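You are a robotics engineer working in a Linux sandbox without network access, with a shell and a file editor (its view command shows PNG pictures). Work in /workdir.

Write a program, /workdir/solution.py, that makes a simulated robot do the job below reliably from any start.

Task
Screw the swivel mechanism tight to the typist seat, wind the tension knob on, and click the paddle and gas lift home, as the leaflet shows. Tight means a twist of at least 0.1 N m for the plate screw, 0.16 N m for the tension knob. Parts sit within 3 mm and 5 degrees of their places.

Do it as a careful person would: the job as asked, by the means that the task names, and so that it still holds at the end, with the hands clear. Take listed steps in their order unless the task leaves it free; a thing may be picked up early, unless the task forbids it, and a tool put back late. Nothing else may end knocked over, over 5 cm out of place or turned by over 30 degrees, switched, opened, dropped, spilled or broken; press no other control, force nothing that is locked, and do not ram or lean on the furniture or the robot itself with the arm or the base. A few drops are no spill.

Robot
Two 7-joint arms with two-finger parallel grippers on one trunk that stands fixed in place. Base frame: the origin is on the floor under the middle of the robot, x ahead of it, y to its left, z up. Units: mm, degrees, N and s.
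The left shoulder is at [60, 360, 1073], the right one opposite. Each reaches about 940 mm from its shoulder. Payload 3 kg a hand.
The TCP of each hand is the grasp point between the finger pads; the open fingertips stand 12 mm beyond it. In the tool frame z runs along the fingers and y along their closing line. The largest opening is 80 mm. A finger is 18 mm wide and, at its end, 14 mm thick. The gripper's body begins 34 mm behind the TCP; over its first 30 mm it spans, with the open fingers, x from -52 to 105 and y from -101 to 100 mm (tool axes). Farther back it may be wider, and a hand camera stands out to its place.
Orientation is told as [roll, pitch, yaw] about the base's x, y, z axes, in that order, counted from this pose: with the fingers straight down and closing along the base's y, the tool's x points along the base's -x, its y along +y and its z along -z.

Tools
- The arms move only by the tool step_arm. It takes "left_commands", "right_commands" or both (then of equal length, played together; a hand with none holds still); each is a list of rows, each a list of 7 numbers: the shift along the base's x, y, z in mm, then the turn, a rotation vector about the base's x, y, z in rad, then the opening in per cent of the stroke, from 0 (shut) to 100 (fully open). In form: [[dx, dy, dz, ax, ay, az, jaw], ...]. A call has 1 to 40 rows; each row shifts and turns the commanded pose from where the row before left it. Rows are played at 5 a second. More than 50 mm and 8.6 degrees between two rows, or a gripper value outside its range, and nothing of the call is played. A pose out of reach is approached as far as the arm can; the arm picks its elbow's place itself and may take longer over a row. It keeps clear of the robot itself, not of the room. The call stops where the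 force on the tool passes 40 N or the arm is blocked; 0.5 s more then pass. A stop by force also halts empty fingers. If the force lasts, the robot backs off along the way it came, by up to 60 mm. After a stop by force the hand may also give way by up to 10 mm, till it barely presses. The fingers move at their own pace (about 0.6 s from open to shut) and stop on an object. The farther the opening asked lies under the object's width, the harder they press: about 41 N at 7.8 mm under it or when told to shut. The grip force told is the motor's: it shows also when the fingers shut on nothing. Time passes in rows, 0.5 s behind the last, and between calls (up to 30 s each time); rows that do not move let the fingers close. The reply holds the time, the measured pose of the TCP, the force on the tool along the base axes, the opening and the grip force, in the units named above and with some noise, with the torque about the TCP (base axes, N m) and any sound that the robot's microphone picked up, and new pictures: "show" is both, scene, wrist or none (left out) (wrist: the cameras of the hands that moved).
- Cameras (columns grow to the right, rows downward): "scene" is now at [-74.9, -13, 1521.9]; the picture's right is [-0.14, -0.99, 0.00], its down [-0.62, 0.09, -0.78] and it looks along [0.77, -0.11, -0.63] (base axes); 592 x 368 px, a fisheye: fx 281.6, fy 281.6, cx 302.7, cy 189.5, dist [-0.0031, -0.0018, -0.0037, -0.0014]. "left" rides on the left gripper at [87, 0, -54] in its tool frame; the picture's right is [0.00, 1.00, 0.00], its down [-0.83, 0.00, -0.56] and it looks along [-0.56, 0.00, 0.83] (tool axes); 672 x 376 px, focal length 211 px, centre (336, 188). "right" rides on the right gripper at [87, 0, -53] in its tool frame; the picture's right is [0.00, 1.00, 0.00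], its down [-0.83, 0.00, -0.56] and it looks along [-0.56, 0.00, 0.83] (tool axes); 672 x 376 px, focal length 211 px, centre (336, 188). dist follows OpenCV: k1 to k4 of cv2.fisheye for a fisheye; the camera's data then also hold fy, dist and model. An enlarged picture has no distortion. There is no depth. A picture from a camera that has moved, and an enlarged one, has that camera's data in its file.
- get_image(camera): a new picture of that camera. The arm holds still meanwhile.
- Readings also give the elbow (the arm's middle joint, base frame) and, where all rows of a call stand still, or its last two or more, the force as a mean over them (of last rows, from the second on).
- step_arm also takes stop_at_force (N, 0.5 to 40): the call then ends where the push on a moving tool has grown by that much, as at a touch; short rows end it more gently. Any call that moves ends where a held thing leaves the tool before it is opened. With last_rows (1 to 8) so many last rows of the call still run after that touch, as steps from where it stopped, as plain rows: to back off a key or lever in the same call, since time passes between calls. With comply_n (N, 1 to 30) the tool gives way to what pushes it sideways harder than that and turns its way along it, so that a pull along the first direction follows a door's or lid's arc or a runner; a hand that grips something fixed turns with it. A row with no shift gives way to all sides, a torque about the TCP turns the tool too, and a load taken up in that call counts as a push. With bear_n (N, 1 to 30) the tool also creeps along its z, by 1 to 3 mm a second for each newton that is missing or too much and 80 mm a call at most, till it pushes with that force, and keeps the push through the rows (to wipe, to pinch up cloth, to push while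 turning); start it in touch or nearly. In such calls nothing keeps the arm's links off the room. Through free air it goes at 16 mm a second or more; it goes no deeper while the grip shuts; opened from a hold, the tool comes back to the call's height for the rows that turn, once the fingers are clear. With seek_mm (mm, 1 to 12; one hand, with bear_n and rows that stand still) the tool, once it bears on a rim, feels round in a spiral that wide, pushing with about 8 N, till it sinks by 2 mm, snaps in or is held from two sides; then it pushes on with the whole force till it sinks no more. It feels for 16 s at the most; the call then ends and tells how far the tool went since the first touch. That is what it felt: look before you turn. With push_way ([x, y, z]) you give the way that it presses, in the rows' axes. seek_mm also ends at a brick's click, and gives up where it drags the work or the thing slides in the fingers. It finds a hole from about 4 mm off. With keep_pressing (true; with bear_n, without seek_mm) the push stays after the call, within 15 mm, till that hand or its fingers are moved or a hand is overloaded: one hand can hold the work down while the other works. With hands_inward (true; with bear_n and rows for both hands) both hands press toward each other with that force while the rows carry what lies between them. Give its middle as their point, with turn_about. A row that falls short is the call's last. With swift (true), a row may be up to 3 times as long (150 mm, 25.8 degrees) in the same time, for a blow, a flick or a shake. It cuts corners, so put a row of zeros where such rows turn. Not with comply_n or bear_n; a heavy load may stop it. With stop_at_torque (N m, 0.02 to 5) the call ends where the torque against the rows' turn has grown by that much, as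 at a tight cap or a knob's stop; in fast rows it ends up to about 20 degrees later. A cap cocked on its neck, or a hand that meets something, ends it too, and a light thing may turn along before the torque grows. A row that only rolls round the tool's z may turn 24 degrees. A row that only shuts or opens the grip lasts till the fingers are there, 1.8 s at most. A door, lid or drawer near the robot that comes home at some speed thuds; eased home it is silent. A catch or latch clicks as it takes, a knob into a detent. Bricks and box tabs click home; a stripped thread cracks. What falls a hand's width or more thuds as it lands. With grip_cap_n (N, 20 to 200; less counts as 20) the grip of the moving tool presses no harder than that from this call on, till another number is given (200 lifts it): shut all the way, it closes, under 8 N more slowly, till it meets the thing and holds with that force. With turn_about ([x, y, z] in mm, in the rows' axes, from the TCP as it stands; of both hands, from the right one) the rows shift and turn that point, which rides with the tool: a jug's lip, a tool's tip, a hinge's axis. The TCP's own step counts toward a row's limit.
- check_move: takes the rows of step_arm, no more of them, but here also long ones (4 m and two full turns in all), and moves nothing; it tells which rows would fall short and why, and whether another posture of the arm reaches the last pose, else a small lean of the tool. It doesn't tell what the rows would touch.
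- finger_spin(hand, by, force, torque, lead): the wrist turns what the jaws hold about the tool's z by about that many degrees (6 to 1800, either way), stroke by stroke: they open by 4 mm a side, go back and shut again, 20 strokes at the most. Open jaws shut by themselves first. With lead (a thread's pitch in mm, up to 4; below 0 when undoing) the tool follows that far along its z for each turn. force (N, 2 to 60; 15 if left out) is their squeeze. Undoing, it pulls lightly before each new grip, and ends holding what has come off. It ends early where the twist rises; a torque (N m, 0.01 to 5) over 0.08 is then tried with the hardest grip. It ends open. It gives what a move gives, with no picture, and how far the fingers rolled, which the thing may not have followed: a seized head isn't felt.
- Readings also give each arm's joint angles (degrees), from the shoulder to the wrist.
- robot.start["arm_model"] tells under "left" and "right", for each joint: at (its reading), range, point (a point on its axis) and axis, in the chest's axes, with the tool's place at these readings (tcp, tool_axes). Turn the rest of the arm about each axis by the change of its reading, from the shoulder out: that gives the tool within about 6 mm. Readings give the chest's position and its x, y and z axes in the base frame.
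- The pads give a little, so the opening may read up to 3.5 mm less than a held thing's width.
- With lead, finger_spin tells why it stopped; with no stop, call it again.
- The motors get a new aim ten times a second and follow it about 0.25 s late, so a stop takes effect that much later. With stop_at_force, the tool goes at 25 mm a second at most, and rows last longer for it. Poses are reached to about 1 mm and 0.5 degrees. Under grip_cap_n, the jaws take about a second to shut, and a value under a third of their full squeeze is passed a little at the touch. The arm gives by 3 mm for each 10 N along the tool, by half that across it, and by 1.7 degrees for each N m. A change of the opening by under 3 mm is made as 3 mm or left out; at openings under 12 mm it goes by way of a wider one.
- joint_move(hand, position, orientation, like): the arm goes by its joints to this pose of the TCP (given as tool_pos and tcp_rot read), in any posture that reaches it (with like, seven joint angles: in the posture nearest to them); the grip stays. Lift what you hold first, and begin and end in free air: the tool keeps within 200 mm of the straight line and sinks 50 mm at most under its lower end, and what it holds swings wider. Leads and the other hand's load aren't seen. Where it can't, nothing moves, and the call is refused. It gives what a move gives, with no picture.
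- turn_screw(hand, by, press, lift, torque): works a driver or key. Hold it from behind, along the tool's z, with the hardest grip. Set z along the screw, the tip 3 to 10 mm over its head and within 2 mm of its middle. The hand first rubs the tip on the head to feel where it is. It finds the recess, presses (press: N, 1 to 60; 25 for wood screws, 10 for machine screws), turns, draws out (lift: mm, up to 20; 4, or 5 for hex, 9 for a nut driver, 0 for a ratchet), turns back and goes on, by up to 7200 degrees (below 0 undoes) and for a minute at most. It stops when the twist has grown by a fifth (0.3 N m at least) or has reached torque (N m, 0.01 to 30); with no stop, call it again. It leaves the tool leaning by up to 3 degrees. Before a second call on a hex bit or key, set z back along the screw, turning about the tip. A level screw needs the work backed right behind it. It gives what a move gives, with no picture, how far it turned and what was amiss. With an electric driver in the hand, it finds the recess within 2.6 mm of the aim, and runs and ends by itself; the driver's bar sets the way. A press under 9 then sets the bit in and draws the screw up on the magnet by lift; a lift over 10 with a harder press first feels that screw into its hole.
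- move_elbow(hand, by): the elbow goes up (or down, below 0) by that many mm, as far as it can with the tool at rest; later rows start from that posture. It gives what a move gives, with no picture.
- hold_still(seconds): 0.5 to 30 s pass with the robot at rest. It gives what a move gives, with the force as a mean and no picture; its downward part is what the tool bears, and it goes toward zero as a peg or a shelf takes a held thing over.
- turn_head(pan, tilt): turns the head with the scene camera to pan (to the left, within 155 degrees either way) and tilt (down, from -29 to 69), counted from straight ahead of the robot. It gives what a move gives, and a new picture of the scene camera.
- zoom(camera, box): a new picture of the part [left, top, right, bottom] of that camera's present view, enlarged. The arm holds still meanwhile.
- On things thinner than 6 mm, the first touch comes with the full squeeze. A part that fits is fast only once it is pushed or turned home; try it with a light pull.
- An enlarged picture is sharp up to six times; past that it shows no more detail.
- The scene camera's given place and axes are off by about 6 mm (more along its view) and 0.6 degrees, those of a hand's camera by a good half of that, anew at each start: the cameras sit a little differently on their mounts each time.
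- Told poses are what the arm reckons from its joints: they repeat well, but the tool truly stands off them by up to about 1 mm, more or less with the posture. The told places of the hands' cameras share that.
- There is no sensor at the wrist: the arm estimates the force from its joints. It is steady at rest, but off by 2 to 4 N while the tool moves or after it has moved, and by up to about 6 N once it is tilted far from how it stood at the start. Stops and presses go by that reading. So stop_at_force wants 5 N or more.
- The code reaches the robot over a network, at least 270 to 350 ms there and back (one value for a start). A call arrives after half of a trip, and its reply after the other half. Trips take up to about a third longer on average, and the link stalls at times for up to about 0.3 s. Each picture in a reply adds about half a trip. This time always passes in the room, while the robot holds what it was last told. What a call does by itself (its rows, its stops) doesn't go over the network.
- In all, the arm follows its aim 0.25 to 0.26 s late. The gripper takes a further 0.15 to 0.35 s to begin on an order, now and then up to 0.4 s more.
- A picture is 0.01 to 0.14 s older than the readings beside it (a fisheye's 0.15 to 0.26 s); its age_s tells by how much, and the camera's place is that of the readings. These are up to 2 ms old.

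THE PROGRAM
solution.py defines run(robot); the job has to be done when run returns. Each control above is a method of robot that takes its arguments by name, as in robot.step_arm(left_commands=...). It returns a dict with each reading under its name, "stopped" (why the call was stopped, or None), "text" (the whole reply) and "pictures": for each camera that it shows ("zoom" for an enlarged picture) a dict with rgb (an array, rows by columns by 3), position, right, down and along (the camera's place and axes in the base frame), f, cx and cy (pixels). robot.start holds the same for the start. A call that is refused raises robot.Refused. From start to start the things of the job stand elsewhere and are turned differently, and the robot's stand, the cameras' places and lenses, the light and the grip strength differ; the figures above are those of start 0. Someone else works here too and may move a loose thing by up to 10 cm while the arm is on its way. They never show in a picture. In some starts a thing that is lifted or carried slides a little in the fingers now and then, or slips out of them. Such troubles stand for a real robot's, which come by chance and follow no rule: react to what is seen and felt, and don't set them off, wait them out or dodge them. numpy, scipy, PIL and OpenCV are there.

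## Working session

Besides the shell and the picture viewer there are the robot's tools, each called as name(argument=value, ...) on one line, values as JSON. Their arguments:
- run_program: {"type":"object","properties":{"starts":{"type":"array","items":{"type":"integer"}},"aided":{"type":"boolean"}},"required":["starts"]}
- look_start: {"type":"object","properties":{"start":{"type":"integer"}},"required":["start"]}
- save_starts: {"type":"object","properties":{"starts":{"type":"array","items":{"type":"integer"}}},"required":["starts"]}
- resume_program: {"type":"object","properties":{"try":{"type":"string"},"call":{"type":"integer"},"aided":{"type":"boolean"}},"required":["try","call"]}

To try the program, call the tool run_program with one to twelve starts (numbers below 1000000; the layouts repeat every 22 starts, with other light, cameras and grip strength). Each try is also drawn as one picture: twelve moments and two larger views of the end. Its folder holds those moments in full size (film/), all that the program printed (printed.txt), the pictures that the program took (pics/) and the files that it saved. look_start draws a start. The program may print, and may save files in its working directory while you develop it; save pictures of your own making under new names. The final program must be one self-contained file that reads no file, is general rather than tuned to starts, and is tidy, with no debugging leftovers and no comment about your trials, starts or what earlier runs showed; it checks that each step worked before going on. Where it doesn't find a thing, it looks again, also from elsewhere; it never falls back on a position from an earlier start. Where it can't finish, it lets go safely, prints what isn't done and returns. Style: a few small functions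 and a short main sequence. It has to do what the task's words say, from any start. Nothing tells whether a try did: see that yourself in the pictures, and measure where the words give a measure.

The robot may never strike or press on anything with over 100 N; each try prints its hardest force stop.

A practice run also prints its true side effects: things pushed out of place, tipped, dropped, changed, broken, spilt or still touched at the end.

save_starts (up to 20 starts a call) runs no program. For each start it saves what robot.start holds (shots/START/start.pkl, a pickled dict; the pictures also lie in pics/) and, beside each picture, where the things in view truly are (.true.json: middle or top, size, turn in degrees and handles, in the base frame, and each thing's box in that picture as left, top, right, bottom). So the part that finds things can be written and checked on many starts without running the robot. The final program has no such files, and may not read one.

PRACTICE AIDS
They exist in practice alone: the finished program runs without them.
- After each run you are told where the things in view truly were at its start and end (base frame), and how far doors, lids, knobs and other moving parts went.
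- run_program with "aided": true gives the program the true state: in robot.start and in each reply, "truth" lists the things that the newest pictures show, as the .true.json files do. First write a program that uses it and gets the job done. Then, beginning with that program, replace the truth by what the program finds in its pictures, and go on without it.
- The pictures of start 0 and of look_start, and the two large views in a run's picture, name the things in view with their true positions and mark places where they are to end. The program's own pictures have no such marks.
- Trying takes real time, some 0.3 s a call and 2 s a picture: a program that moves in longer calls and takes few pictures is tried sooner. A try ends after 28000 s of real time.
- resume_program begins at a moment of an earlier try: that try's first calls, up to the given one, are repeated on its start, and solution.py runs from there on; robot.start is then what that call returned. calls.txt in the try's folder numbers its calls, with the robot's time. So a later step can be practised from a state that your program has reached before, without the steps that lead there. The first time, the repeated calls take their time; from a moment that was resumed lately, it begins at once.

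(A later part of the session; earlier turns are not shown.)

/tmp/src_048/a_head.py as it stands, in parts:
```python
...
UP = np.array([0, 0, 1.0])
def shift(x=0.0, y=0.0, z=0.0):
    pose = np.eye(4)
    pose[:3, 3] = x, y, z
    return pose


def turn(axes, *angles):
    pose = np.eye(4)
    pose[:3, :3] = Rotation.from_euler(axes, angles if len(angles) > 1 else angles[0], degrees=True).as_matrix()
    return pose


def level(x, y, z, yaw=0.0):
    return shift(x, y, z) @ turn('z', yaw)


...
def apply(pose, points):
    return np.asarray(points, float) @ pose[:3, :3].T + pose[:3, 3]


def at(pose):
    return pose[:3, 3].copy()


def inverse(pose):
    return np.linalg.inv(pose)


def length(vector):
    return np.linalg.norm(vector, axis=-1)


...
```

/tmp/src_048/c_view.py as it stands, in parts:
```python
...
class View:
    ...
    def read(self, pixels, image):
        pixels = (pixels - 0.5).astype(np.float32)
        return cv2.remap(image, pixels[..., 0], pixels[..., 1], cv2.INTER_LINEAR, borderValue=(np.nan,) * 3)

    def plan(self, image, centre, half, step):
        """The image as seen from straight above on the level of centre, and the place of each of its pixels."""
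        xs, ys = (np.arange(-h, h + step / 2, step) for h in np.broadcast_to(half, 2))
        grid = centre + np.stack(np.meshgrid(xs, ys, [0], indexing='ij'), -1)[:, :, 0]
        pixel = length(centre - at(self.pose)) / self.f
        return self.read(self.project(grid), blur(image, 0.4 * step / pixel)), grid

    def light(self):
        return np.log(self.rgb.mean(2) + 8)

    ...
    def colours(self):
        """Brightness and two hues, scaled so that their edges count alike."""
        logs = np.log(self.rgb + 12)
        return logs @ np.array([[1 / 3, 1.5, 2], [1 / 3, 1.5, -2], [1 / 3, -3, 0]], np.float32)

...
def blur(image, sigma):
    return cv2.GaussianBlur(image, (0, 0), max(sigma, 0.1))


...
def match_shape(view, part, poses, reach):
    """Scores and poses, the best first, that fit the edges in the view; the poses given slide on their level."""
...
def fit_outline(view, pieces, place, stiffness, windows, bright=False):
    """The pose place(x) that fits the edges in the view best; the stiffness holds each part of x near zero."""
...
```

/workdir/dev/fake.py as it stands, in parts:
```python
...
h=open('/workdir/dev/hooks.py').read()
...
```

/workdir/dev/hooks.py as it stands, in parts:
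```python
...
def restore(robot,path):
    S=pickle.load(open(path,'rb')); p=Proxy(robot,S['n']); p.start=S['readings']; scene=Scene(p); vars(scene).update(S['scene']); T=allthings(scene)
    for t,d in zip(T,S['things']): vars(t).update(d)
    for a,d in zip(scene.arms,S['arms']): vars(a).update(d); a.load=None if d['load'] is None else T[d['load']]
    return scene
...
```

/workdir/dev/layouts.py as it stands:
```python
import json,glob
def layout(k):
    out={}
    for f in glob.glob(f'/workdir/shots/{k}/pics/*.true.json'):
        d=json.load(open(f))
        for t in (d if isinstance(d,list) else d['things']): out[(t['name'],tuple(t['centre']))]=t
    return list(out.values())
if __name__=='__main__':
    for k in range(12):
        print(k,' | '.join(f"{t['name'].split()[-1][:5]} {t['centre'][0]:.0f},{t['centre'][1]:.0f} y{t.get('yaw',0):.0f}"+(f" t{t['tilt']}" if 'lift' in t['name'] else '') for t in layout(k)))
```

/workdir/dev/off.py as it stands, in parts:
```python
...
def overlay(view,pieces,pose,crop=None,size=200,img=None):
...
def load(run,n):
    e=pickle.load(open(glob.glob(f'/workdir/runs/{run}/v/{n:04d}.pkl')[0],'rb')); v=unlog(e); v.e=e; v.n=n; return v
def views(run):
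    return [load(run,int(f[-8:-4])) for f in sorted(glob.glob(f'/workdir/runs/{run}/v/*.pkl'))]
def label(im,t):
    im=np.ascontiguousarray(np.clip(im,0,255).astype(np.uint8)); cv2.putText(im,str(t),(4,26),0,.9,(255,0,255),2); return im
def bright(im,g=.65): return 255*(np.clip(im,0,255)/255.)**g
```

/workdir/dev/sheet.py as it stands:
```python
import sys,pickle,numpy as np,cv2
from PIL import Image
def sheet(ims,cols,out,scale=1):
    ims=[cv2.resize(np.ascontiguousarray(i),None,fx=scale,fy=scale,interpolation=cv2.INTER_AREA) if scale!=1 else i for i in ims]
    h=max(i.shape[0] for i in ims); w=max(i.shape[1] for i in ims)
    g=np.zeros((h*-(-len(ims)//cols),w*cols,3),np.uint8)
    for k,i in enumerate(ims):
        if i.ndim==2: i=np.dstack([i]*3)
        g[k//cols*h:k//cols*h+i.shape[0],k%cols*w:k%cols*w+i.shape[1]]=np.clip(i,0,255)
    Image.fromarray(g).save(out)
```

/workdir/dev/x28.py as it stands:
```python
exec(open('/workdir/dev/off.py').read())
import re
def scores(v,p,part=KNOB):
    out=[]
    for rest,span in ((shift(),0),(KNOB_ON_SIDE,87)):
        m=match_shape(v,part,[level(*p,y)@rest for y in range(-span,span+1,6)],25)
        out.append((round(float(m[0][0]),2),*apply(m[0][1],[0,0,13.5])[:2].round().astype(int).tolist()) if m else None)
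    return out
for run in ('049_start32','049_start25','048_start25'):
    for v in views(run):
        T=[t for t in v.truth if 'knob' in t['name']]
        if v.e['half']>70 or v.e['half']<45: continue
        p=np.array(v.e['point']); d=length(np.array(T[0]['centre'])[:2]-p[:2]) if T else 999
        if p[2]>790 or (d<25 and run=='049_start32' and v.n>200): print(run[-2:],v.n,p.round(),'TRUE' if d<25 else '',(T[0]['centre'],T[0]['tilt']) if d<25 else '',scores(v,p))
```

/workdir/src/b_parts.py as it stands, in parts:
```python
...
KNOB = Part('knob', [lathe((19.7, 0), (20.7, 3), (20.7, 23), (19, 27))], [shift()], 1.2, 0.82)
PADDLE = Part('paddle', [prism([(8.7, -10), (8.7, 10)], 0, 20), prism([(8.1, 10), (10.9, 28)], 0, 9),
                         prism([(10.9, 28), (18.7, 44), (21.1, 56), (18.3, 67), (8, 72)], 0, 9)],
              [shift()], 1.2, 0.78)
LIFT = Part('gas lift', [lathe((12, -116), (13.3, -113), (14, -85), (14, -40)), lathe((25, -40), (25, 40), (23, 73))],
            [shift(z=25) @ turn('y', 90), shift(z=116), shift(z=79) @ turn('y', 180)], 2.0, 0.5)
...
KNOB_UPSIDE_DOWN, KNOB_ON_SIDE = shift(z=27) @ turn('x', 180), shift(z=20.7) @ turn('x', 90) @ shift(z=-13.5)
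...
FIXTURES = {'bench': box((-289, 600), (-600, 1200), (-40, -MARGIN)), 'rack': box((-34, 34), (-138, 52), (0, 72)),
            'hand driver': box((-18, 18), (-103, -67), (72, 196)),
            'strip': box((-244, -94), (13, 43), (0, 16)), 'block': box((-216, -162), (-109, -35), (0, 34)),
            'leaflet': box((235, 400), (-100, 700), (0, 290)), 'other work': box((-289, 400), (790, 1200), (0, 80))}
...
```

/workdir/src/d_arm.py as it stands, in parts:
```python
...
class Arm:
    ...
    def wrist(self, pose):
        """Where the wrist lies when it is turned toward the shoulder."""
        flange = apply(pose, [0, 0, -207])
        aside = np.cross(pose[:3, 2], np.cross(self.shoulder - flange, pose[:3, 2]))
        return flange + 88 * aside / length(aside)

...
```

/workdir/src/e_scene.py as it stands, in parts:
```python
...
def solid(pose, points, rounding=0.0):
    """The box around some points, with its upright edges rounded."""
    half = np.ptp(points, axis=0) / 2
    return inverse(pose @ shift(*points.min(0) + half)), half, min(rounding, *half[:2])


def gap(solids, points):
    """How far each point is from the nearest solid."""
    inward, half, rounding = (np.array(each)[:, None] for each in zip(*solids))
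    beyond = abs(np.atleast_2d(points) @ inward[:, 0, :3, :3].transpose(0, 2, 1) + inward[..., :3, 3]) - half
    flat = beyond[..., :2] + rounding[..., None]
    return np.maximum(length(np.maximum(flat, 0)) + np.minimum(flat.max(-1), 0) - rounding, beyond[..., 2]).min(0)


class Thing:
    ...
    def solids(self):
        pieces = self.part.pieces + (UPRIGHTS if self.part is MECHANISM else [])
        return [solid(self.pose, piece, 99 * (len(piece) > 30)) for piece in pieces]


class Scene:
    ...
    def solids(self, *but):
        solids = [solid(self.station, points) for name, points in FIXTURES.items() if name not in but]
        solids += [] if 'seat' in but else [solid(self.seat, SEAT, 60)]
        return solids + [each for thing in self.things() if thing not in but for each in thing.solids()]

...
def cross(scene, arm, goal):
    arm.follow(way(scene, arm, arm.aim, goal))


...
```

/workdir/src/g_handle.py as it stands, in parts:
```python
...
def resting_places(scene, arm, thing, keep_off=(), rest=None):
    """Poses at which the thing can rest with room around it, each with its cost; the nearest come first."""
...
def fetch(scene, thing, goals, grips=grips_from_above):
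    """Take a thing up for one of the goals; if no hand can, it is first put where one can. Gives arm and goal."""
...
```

```bash
cd /workdir && sed -i "s/v.truth/v.e['truth']/" dev/x28.py && python3 dev/x28.py | cut -c1-150
```

```text
32 211 [793. 446. 740.] TRUE ([794.0, 448.0, 754.0], 0) [(0.77, 792, 448), (0.54, 796, 450)]
32 213 [793. 446. 740.] TRUE ([794.0, 448.0, 754.0], 0) [(0.82, 795, 448), (0.71, 794, 448)]
32 217 [796. 448. 740.] TRUE ([794.0, 448.0, 754.0], 0) [(0.82, 791, 448), (0.6, 793, 446)]
32 221 [791. 450. 740.] TRUE ([794.0, 448.0, 754.0], 0) [(0.82, 791, 449), (0.61, 793, 446)]
32 233 [648.  99. 795.]   [(0.28, 656, 97), (0.27, 655, 99)]
32 235 [661.  97. 795.]   [(0.25, 657, 96), (0.27, 658, 98)]
32 237 [715.  97. 795.]   [(0.24, 725, 101), (0.3, 731, 95)]
32 245 [793. 450. 740.] TRUE ([794.0, 448.0, 754.0], 0) [(0.77, 792, 449), (0.53, 793, 446)]
32 249 [778. 453. 740.] TRUE ([794.0, 448.0, 754.0], 0) [(0.78, 792, 448), (0.56, 793, 446)]
32 257 [775. 447. 740.] TRUE ([794.0, 448.0, 754.0], 0) [(0.78, 792, 449), (0.57, 795, 448)]
32 273 [792. 449. 740.] TRUE ([794.0, 448.0, 754.0], 0) [(0.83, 792, 449), (0.54, 796, 449)]
32 275 [787. 456. 740.] TRUE ([794.0, 448.0, 754.0], 0) [(0.84, 792, 449), (0.57, 792, 446)]
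32 290 [591. 251. 795.] TRUE ([591.0, 250.0, 809.0], 0) [(0.37, 590, 252), (0.29, 586, 253)]
32 292 [591. 251. 795.] TRUE ([591.0, 250.0, 809.0], 0) [(0.46, 591, 255), (0.45, 590, 255)]
25 82 [674.  50. 795.] TRUE ([674.0, 49.0, 809.0], 0) [(0.5, 676, 46), (0.47, 676, 52)]
25 101 [848.  10. 795.] TRUE ([834.0, 12.0, 815.0], 87) [(0.28, 838, 12), (0.37, 834, 12)]
25 103 [848.  10. 795.] TRUE ([834.0, 12.0, 815.0], 87) [(0.37, 835, 12), (0.44, 842, 19)]
25 105 [848.  10. 795.] TRUE ([834.0, 12.0, 815.0], 87) [(0.3, 838, 12), (0.37, 834, 12)]
25 107 [848.  10. 795.] TRUE ([834.0, 12.0, 815.0], 87) [(0.32, 836, 12), (0.38, 824, 7)]
25 163 [832.   8. 795.] TRUE ([834.0, 12.0, 815.0], 87) [(0.33, 839, 14), (0.39, 835, 12)]
25 386 [848.  10. 795.] TRUE ([834.0, 12.0, 815.0], 87) [(0.31, 838, 12), (0.39, 834, 12)]
25 388 [848.  10. 795.] TRUE ([834.0, 12.0, 815.0], 87) [(0.32, 836, 12), (0.36, 837, 10)]
25 444 [840. -35. 795.]   [None, None]
25 49 [ 800. -369.  966.]   [(0.66, 803, -364), (0.64, 801, -364)]
25 367 [ 804. -363.  966.]   [(0.6, 804, -361), (0.58, 803, -361)]
25 508 [612. -80. 795.]   [(0.43, 610, -76), (0.47, 613, -75)]
25 510 [612. -80. 795.]   [(0.47, 607, -75), (0.46, 613, -78)]
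25 681 [613. -80. 795.]   [(0.45, 612, -73), (0.44, 611, -73)]
25 683 [613. -80. 795.]   [(0.45, 605, -75), (0.45, 611, -79)]
25 856 [613. -80. 795.]   [(0.39, 610, -76), (0.48, 610, -87)]
25 858 [613. -80. 795.]   [(0.44, 607, -75), (0.45, 612, -78)]
25 934 [613. -79. 795.]   [(0.45, 607, -76), (0.48, 613, -73)]
25 936 [613. -79. 795.]   [(0.49, 606, -74), (0.47, 608, -86)]
```

```bash
cd /workdir && cat > dev/x29.py <<'E'
exec(open('/workdir/dev/off.py').read())
TR=[('049_start32',290),('049_start32',292),('049_start25',82),('049_start25',101),('049_start25',103),('049_start25',107),('049_start25',163),('048_start25',508),('048_start25',683),('048_start25',856)]
FA=[('049_start32',233),('049_start32',235),('049_start32',237)]
ims=[]
def rough(v):
    l=v.light(); d=blur(l,.8)-blur(l,2.0); return np.log(blur(abs(d),3)+.002)
for r,n in TR[::2]+FA[:1]:
    v=load(r,n); p=np.array(v.e['point'])+20*UP
    row=[]
    for im,lo,hi in ((v.light(),-.5,.5),(v.colours()[...,1],-.3,.3),(rough(v),-1.5,1)):
        q=v.plan(im,p,45,.45)[0]; q=np.nan_to_num(q-np.nanmedian(q)); row.append(np.dstack([np.clip((q-lo)/(hi-lo),0,1)*255]*3).astype(np.uint8))
    ims.append(row)
sheet([r[i] for i in range(3) for r in ims],6,'/workdir/my/a.png',1)
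E
python3 dev/x29.py
```

```text
(no output)
```

View /workdir/my/a.png

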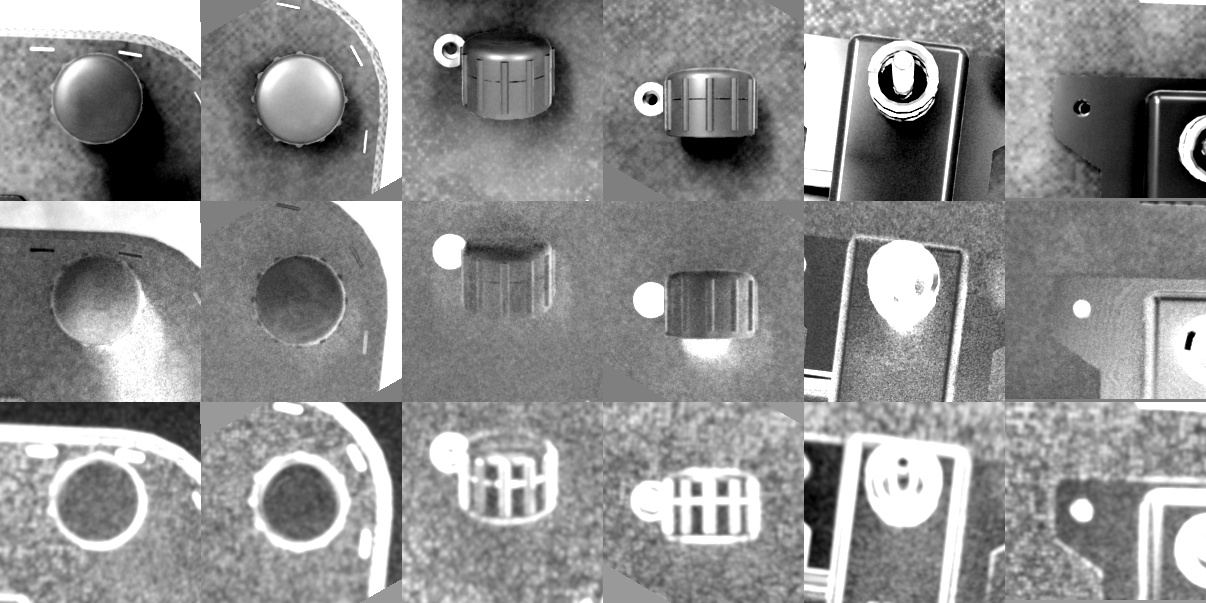

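```bash
cd /workdir && cat > dev/x29.py <<'E'
exec(open('/workdir/dev/off.py').read())
TR=[('049_start32',290),('049_start32',292),('049_start25',82),('049_start25',101),('049_start25',103),('049_start25',107),('049_start25',163)]
FA=[('049_start32',233),('049_start32',235),('049_start32',237),('049_start25',444),('048_start25',508),('048_start25',683)]
import time
for r,n in TR+FA:
    v=load(r,n); p=np.array(v.e['point']); out=[]; t0=time.time()
    T=[t for t in v.e['truth'] if 'knob' in t['name']]
    for g in (1.2,.8,.6,.4):
        o=[]
        for rest,span in ((shift(),0),(KNOB_ON_SIDE,87)):
            m=match_shape(v,KNOB._replace(grain=g),[level(*p,y)@rest for y in range(-span,span+1,6)],22)
            o.append(f"{m[0][0]:.2f}/{min(99,length(apply(m[0][1],[0,0,13.5])[:2]-T[0]['centre'][:2])) if T else 99:2.0f}" if m else '   -   ')
        out.append(' '.join(o))
    print(r[-2:],n,T[0]['tilt'] if T else '',' | '.join(out),round(time.time()-t0,1))
E
python3 dev/x29.py; grep -n "knob" runs/048_start25/printed.txt | cut -c1-140 | head -20
```

```text
32 290 0 0.37/ 2 0.30/ 6 | 0.42/ 1 0.35/ 5 | 0.46/ 1 0.34/ 5 | 0.49/ 1 0.33/ 4 0.8
32 292 0 0.46/ 5 0.46/ 5 | 0.41/ 4 0.46/ 4 | 0.40/ 1 0.43/ 6 | 0.41/ 0 0.41/ 3 0.9
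25 82 0 0.49/ 3 0.48/ 4 | 0.49/ 3 0.40/ 4 | 0.47/ 3 0.37/ 4 | 0.45/ 3 0.35/ 4 0.9
25 101 87 0.28/ 6 0.37/ 7 | 0.29/ 5 0.42/ 1 | 0.33/ 5 0.48/ 1 | 0.34/ 5 0.53/ 1 0.9
25 103 87 0.37/12 0.44/12 | 0.34/ 3 0.45/ 1 | 0.33/ 0 0.48/ 1 | 0.31/ 0 0.46/ 1 0.9
25 107 87 0.31/ 3 0.37/ 5 | 0.30/ 2 0.36/13 | 0.29/ 3 0.39/ 2 | 0.31/ 2 0.43/ 2 0.9
25 163 87 0.33/ 6 0.40/ 1 | 0.31/ 5 0.47/ 2 | 0.32/ 5 0.50/ 1 | 0.31/ 5 0.55/ 2 0.9
32 233 0 0.28/99 0.27/99 | 0.24/99 0.23/99 | 0.21/99 0.23/99 |    -    0.24/99 0.8
32 235 0 0.25/99 0.28/99 | 0.22/99 0.24/99 | 0.21/99 0.24/99 |    -    0.31/99 0.7
32 237 0 0.24/99 0.30/99 | 0.25/99 0.33/99 | 0.26/99 0.34/99 | 0.27/99 0.35/99 0.9
25 444 87    -       -    |    -       -    |    -    0.23/26 |    -    0.23/26 0.8
25 508 12 0.44/73 0.47/74 | 0.48/83 0.50/74 | 0.50/83 0.53/81 | 0.46/85 0.52/73 0.8
25 683 12 0.45/73 0.46/79 | 0.46/73 0.47/85 | 0.46/73 0.47/85 | 0.46/73 0.48/85 0.9
6: inspect 31 knob True [846.7 158.  739.7] y-35.0 [([847.0, 159.0, 754.0], -132.0, 0)]
129: inspect 456 knob True [846.9 158.3 739.7] y-37.7 [([847.0, 159.0, 754.0], -132.0, 0)]
131:TROUBLE # 463 follow < move < take < pick < carry < fetch < bring_over < wind_knob
132:wind_knob: the left hand did not get where it should: stopped in row 6 (left hand): the held thing left the tool; the commanded pose is 
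136: inspect 474 knob False [836.  154.3 739.7] [([817.0, 219.0, 754.0], 148.0, 180)]
137: inspect 478 knob True [816.1 218.4 739.7] y-3.0 [([817.0, 219.0, 754.0], 148.0, 180)]
138: take left knob [820.2 217.5 739.7] y-3.3 lean [-0.  0.] cost 1.6 w 38.9 # 485
141:  mate knob # 493 [ 0.2  0.  -1.7]
149:TROUBLE # 500 wind_knob
150:wind_knob: the knob did not catch its thread
154: inspect 510 knob False [612.4 -79.6 794.7] [([591.0, -3.0, 813.0], -71.0, 12)]
156:TROUBLE # 674 find < fetch < bring_over < wind_knob
157:wind_knob: the knob was not found
161: inspect 683 knob False [613.2 -79.6 794.7] [([591.0, -3.0, 813.0], -71.0, 12)]
164:TROUBLE # 849 find < fetch < bring_over < wind_knob
165:wind_knob: the knob was not found
169: inspect 858 knob False [612.7 -79.8 794.7] [([591.0, -3.0, 813.0], -71.0, 12)]
171:TROUBLE # 927 follow < cross < travel < look < search < <genexpr> < find < fetch < bring_over < wind_knob
172:wind_knob: the right hand did not get where it should: out of reach
176: inspect 936 knob False [612.6 -79.4 794.7] [([591.0, -3.0, 813.0], -71.0, 12)]
```

```bash
cd /workdir && cat > dev/x29.py <<'E'
exec(open('/workdir/dev/off.py').read())
def test(r,n,part,rests,reach):
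    v=load(r,n); p=np.array(v.e['point']); out=[]
    T=[t for t in v.e['truth'] if part.name in t['name']]
    if not T: return
    mid=[0,0,13.5] if part is KNOB else [0,29,10]
    for g in (1.2,.8,.6):
        m=sorted((x for rest,span in rests for x in match_shape(v,part._replace(grain=g),[level(*p,y)@rest for y in range(-span,span+1,6)],reach)[:40]),key=lambda x:-x[0])
        d=[length(apply(x[1],mid)[:2]-T[0]['centre'][:2]) for x in m]
        k=next((i for i,e in enumerate(d) if e<9),None); f=next((i for i,e in enumerate(d) if e>25),None)
        out.append((f'rank {k} {m[k][0]:.2f} d{d[k]:.0f}' if k is not None else 'none')+(f' false {m[f][0]:.2f}' if f is not None else ''))
    print(r[-2:],n,part.name,v.e['half'],' | '.join(out),flush=True)
P=[(shift(),177)]; K=[(shift(),0),(KNOB_ON_SIDE,87)]
for r,n in (('049_start32',314),('049_start32',316),('049_start33',351),('049_start33',353)): test(r,n,PADDLE,P,33)
for r,n in (('049_start32',318),('049_start33',355)): test(r,n,PADDLE,P,170)
test('049_start32',294,KNOB,K,170)
for run in ('049_start25','048_start25'):
  V=[v for v in views(run) if v.e['half']>200 and v.e['point'][2]>790 and v.n>100 and 'search' in v.e['by']]
  for v in V[:5]: test(run,v.n,KNOB,K,170)
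E
python3 dev/x29.py
```

```text
32 314 paddle 106.25 rank 0 0.89 d3 false 0.38 | rank 0 0.89 d2 false 0.33 | rank 0 0.87 d2 false 0.32
32 316 paddle 106.25 rank 0 0.84 d0 false 0.32 | rank 0 0.84 d1 false 0.33 | rank 0 0.83 d1 false 0.32
33 351 paddle 106.25 rank 0 0.89 d2 false 0.34 | rank 0 0.89 d3 false 0.29 | rank 0 0.86 d3 false 0.26
33 353 paddle 106.25 rank 0 0.82 d1 false 0.31 | rank 0 0.80 d2 false 0.29 | rank 0 0.76 d2 false 0.27
32 318 paddle 230 rank 0 0.79 d3 false 0.49 | rank 0 0.75 d3 false 0.47 | rank 0 0.71 d3 false 0.46
33 355 paddle 230 rank 0 0.78 d4 false 0.43 | rank 0 0.74 d4 false 0.41 | rank 0 0.70 d4 false 0.43
32 294 knob 230 rank 1 0.60 d6 false 0.63 | rank 2 0.58 d6 false 0.61 | rank 2 0.56 d6 false 0.61
25 121 knob 230 rank 6 0.44 d9 false 0.61 | rank 3 0.49 d1 false 0.57 | rank 2 0.50 d1 false 0.55
25 127 knob 230 none false 0.80 | none false 0.74 | none false 0.72
25 133 knob 230 none false 0.62 | none false 0.62 | none false 0.60
25 147 knob 230 rank 5 0.43 d1 false 0.59 | rank 3 0.45 d1 false 0.56 | rank 3 0.46 d1 false 0.56
25 153 knob 230 none false 0.72 | none false 0.72 | none false 0.72
25 512 knob 230 rank 5 0.41 d7 false 0.63 | rank 21 0.33 d6 false 0.60 | rank 39 0.28 d7 false 0.58
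25 516 knob 230 none false 0.63 | none false 0.64 | none false 0.65
25 520 knob 230 none false 0.48 | none false 0.49 | none false 0.48
25 524 knob 230 none false 0.61 | none false 0.56 | none false 0.50
25 526 knob 230 rank 6 0.38 d5 false 0.59 | rank 27 0.31 d5 false 0.57 | rank 34 0.30 d9 false 0.56
```

```bash
cd /workdir && cat > dev/x29.py <<'E'
exec(open('/workdir/dev/off.py').read())
import re
R=[];W=[]
for k in range(22,34):
    run=f'048_start{k}'; seen=0
    for l in open(f'/workdir/runs/{run}/printed.txt'):
        m=re.match(r' inspect (\d+) knob True \[ *(\S+) +(\S+) +(\S+) *\]',l)
        if m and seen<2:
            seen+=1; v=load(run,int(m[1])); p=np.array([float(m[i]) for i in (2,3,4)])
            R.append([round(float(match_shape(v,KNOB._replace(grain=g),[shift(*p)],10)[0][0]),2) for g in (1.2,.6)]+[round(float(match_shape(v,KNOB._replace(grain=.6),[level(*p,y)@KNOB_ON_SIDE for y in range(-87,88,6)],20)[0][0]),2)])
            if seen==1:
                w=load(run,int(m[1])-2)
                if w.e['half']>200: W.append([round(float((match_shape(w,KNOB._replace(grain=g),[shift(*p)],10)or[(0,)])[0][0]),2) for g in (1.2,.6)])
print(R);print(W)
for n in (211,213,217,245,257): 
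    v=load('049_start32',n); print(round(float(match_shape(v,KNOB._replace(grain=.6),[shift(793,448,740)],10)[0][0]),2),end=' ')
for n in (171,190):
    v=load('049_start33',n); p=np.array(v.e['point']); print([round(float(match_shape(v,KNOB._replace(grain=.6),[level(*p,y)@r for y in range(-s,s+1,6)],23)[0][0]),2) for r,s in ((shift(),0),(KNOB_ON_SIDE,87))])
E
python3 dev/x29.py
```

```text
[[0.9, 0.8, 0.54], [0.9, 0.78, 0.57], [0.89, 0.78, 0.58], [0.89, 0.78, 0.56], [0.9, 0.79, 0.55], [0.9, 0.78, 0.53], [0.9, 0.82, 0.55], [0.91, 0.81, 0.6], [0.9, 0.78, 0.55], [0.9, 0.78, 0.53], [0.9, 0.81, 0.57], [0.9, 0.79, 0.54], [0.88, 0.79, 0.52], [0.89, 0.81, 0.51], [0.91, 0.82, 0.54], [0.91, 0.78, 0.55], [0.9, 0.79, 0.58], [0.86, 0.77, 0.49], [0.87, 0.78, 0.51], [0.88, 0.79, 0.54], [0.89, 0.8, 0.56], [0.9, 0.79, 0.55], [0.9, 0.76, 0.53]]
[[0.85, 0.71], [0.83, 0.73], [0.81, 0.76], [0.78, 0.7], [0.72, 0.73], [0.85, 0.84], [0.84, 0.74], [0.74, 0.72], [0.82, 0.77], [0.85, 0.75]]
0.69 0.74 0.69 0.67 0.72 [0.65, 0.88]
[0.59, 0.86]
```

```bash
cd /workdir && ls runs/049_start32/film; grep -n "#118" runs/049_start32/printed.txt; python3 - <<'E'
exec(open('/workdir/dev/off.py').read())
import glob
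from PIL import Image
F=sorted(glob.glob('/workdir/runs/049_start32/film/*.png'))
sheet([np.array(Image.open(f).convert('RGB')) for f in F[3:5]],2,'/workdir/my/a.png',.8)
E
```

```text
00_0s.png
01_19s.png
02_56s.png
03_79s.png
04_106s.png
05_143s.png
06_208s.png
07_272s.png
08_339s.png
09_428s.png
10_603s.png
11_693s.png
27:   #118 step_arm > the left forearm leant on something, up to 19 N | stopped in row 14 (left hand): the arm was blocked (forearm on something outside); the commanded pose is now the measured one
```

View /workdir/my/a.png

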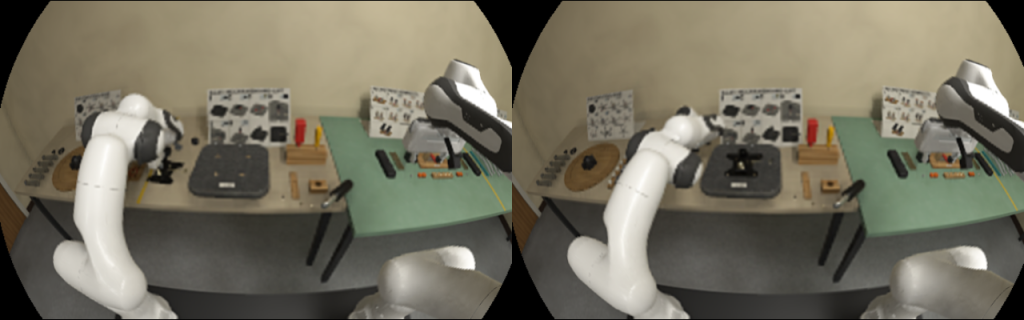

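```bash
cd /workdir && cat > dev/x25.py <<'E'
exec(open('/workdir/dev/fake.py').read())
scene=restore(None,f'/workdir/runs/048_start32/ck_survey.pkl'); arm=scene.left; knob,paddle=scene.knob,scene.paddle
scene.mechanism.pose=scene.seat; knob.pose=level(813.3,445.4,739.9,-14)
places = list(islice(resting_places(scene, arm, knob, rest=KNOB_ON_SIDE), 0, 2000, 11))
knob.pose=level(792.8,445.7,739.9,71.9)
a,goal=fetch(scene,knob,places,grips_to_tumble); h=goal@inverse(a.held); w=a.wrist(h)
ax=np.cross(h[:3,2],w-apply(h,[0,0,-207]))/88
print(at(h),h[:3,2],w,ax,gap(scene.solids(),w),at(scene.seat),at(scene.station)); print([(n,round(float(gap([solid(scene.station,p)],w)[0]))) for n,p in FIXTURES.items()])
E
python3 dev/x25.py
```

```text
[809.41 501.51 760.5 ] [ 0.58  0.58 -0.57] [620.58 433.55 862.07] [0.23 0.56 0.8 ] [113.19] [712.39 141.7  795.1 ] [ 804.67 -163.2   740.1 ]
[('bench', 124), ('rack', 565), ('hand driver', 684), ('strip', 554), ('block', 632), ('leaflet', 419), ('other work', 193)]
```

```bash
cd /workdir && cat > dev/x30.py <<'E'
exec(open('/workdir/dev/off.py').read())
ims=[]
for n in (55,73,89,108):
    v=load('049_start27',n); p=v.e['tcp']@v.e['held']
    ims.append(label(overlay(v,LIFT.pieces,p,img=bright(v.rgb,.6)),n)); print(n,v.e['held'][:3].round(2).tolist())
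sheet(ims,2,'/workdir/my/a.png',.9)
E
python3 dev/x30.py
```

```text
55 [[0.0, -0.0, 1.0, 0.0], [-0.0, -1.0, -0.0, -0.0], [1.0, -0.0, -0.0, -0.0]]
73 [[0.0, -0.0, 1.0, 24.0], [-0.0, -1.0, -0.0, -0.0], [1.0, -0.0, -0.0, -0.0]]
89 [[0.0, -0.0, 1.0, -24.0], [-0.0, -1.0, -0.0, -0.0], [1.0, -0.0, -0.0, 0.0]]
108 [[-0.0, -0.0, -1.0, -0.0], [-0.0, 1.0, -0.0, -0.0], [1.0, 0.0, -0.0, 0.0]]
```

View /workdir/my/a.png

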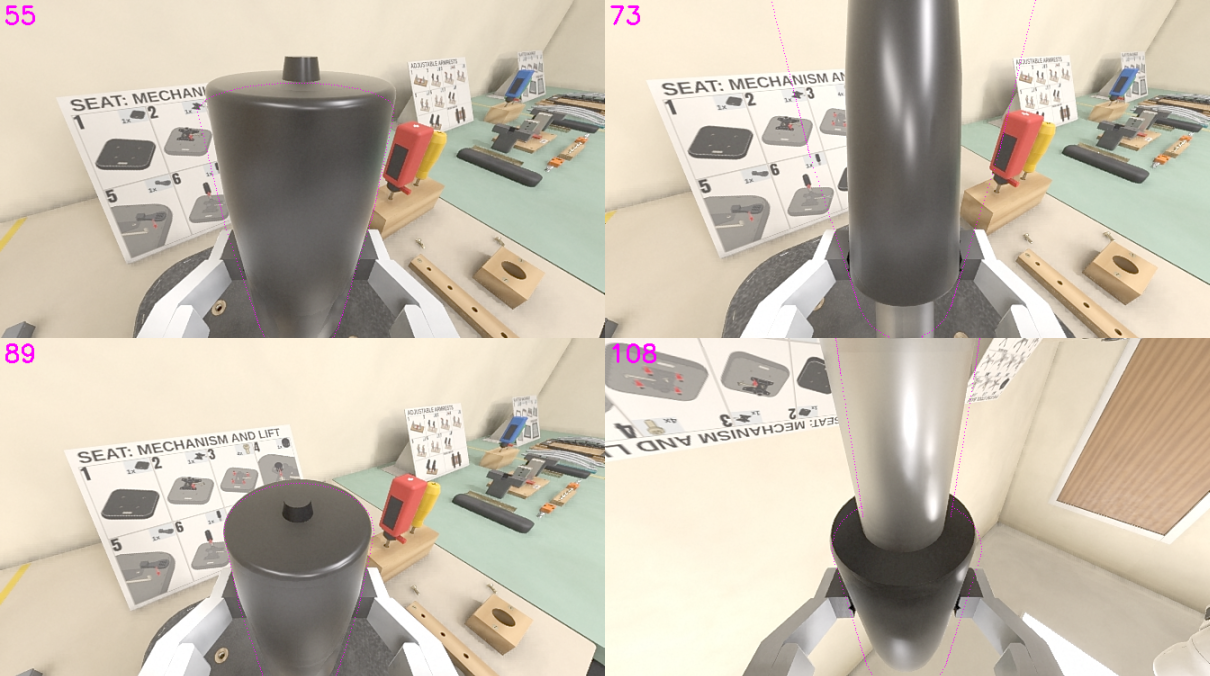

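```bash
cd /workdir && cat > dev/x30.py <<'E'
exec(open('/workdir/dev/off.py').read())
ims=[]
for n in (53,55,71,73,87,89,106,108):
    v=load('049_start27',n); h=v.e['tcp']; held=v.e['held']; T=[t for t in v.e['truth'] if 'lift' in t['name']][0]
    out=[]
    for st,win in (([.02,.05,.3,1,1],(8,6,4,2,1)),([.02,.05,.1,1,1],(6,6,3,3,1.5,1))):
        X=[0]
        def place(x): X[0]=x; return h@shift(0,x[3],x[2])@turn('yz',x[0],x[4])@held@shift(z=x[1])
        p=fit_outline(v,LIFT.pieces,place,st,win)
        out.append(f'{X[0].round(1)} c {(apply(p,[0,0,-18.5])-T["centre"]).round(1)} tilt {np.degrees(np.arccos(p[2,2])):.1f}')
    print(n,T['tilt'],*out)
    if n in (55,73,89,108): ims.append(label(overlay(v,LIFT.pieces,p,img=bright(v.rgb,.6)),n))
sheet(ims,2,'/workdir/my/a.png',.7)
E
python3 dev/x30.py
```

```text
53 91 [-0.7 -0.4  0.9  0.7  0.3] c [ 3.1 -0.1  0.2] tilt 90.5 [-1.1  3.4  0.9  0.7  0.3] c [-0.6  0.5  0.2] tilt 90.9
55 2 [-0.  -5.6  1.6  0.4  0.4] c [-0.  -0.4 -8.8] tilt 0.7 [-0.6  0.4  1.6  0.5  0.6] c [-0.2 -0.3 -2.8] tilt 1.2
71 120 [ 10.4 -59.5   3.   -0.2  -3.5] c [67.5 -8.8 -3.3] tilt 79.8 [ 10.1 -59.8   2.9  -0.3  -0.8] c [ 67.5 -11.4  -3.1] tilt 80.1
73 30 [ 10.7 -43.2   1.    2.9   1. ] c [ -3.1  -1.2 -52.2] tilt 10.7 [  7.6 -28.1   3.   -0.3   1.5] c [ -3.2   2.6 -37.6] tilt 7.7
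87 91 [-1.  -0.7  1.3  0.3  0. ] c [0.7 0.4 0.5] tilt 90.9 [-0.9 -0.7  1.3  0.3  0.1] c [0.7 0.4 0.5] tilt 90.8
89 3 [ 3.5  0.5  3.   0.  -0.5] c [ 0.6 -0.4  0.2] tilt 3.5 [ 3.4  0.5  2.9  0.  -0.5] c [ 0.5 -0.4  0.1] tilt 3.4
106 91 [ 1.3  1.  -0.4  0.3 -0.2] c [-0.3  0.  -0.3] tilt 91.2 [ 1.2  0.9 -0.5  0.3 -0.2] c [-0.2  0.  -0.3] tilt 91.1
108 6 [ 6.3 -3.2  6.7 -0.8 -0.6] c [ 0.4 -0.4  0.8] tilt 6.3 [ 6.3 -3.   6.7 -0.8 -0.6] c [ 0.4 -0.4  1. ] tilt 6.3
```

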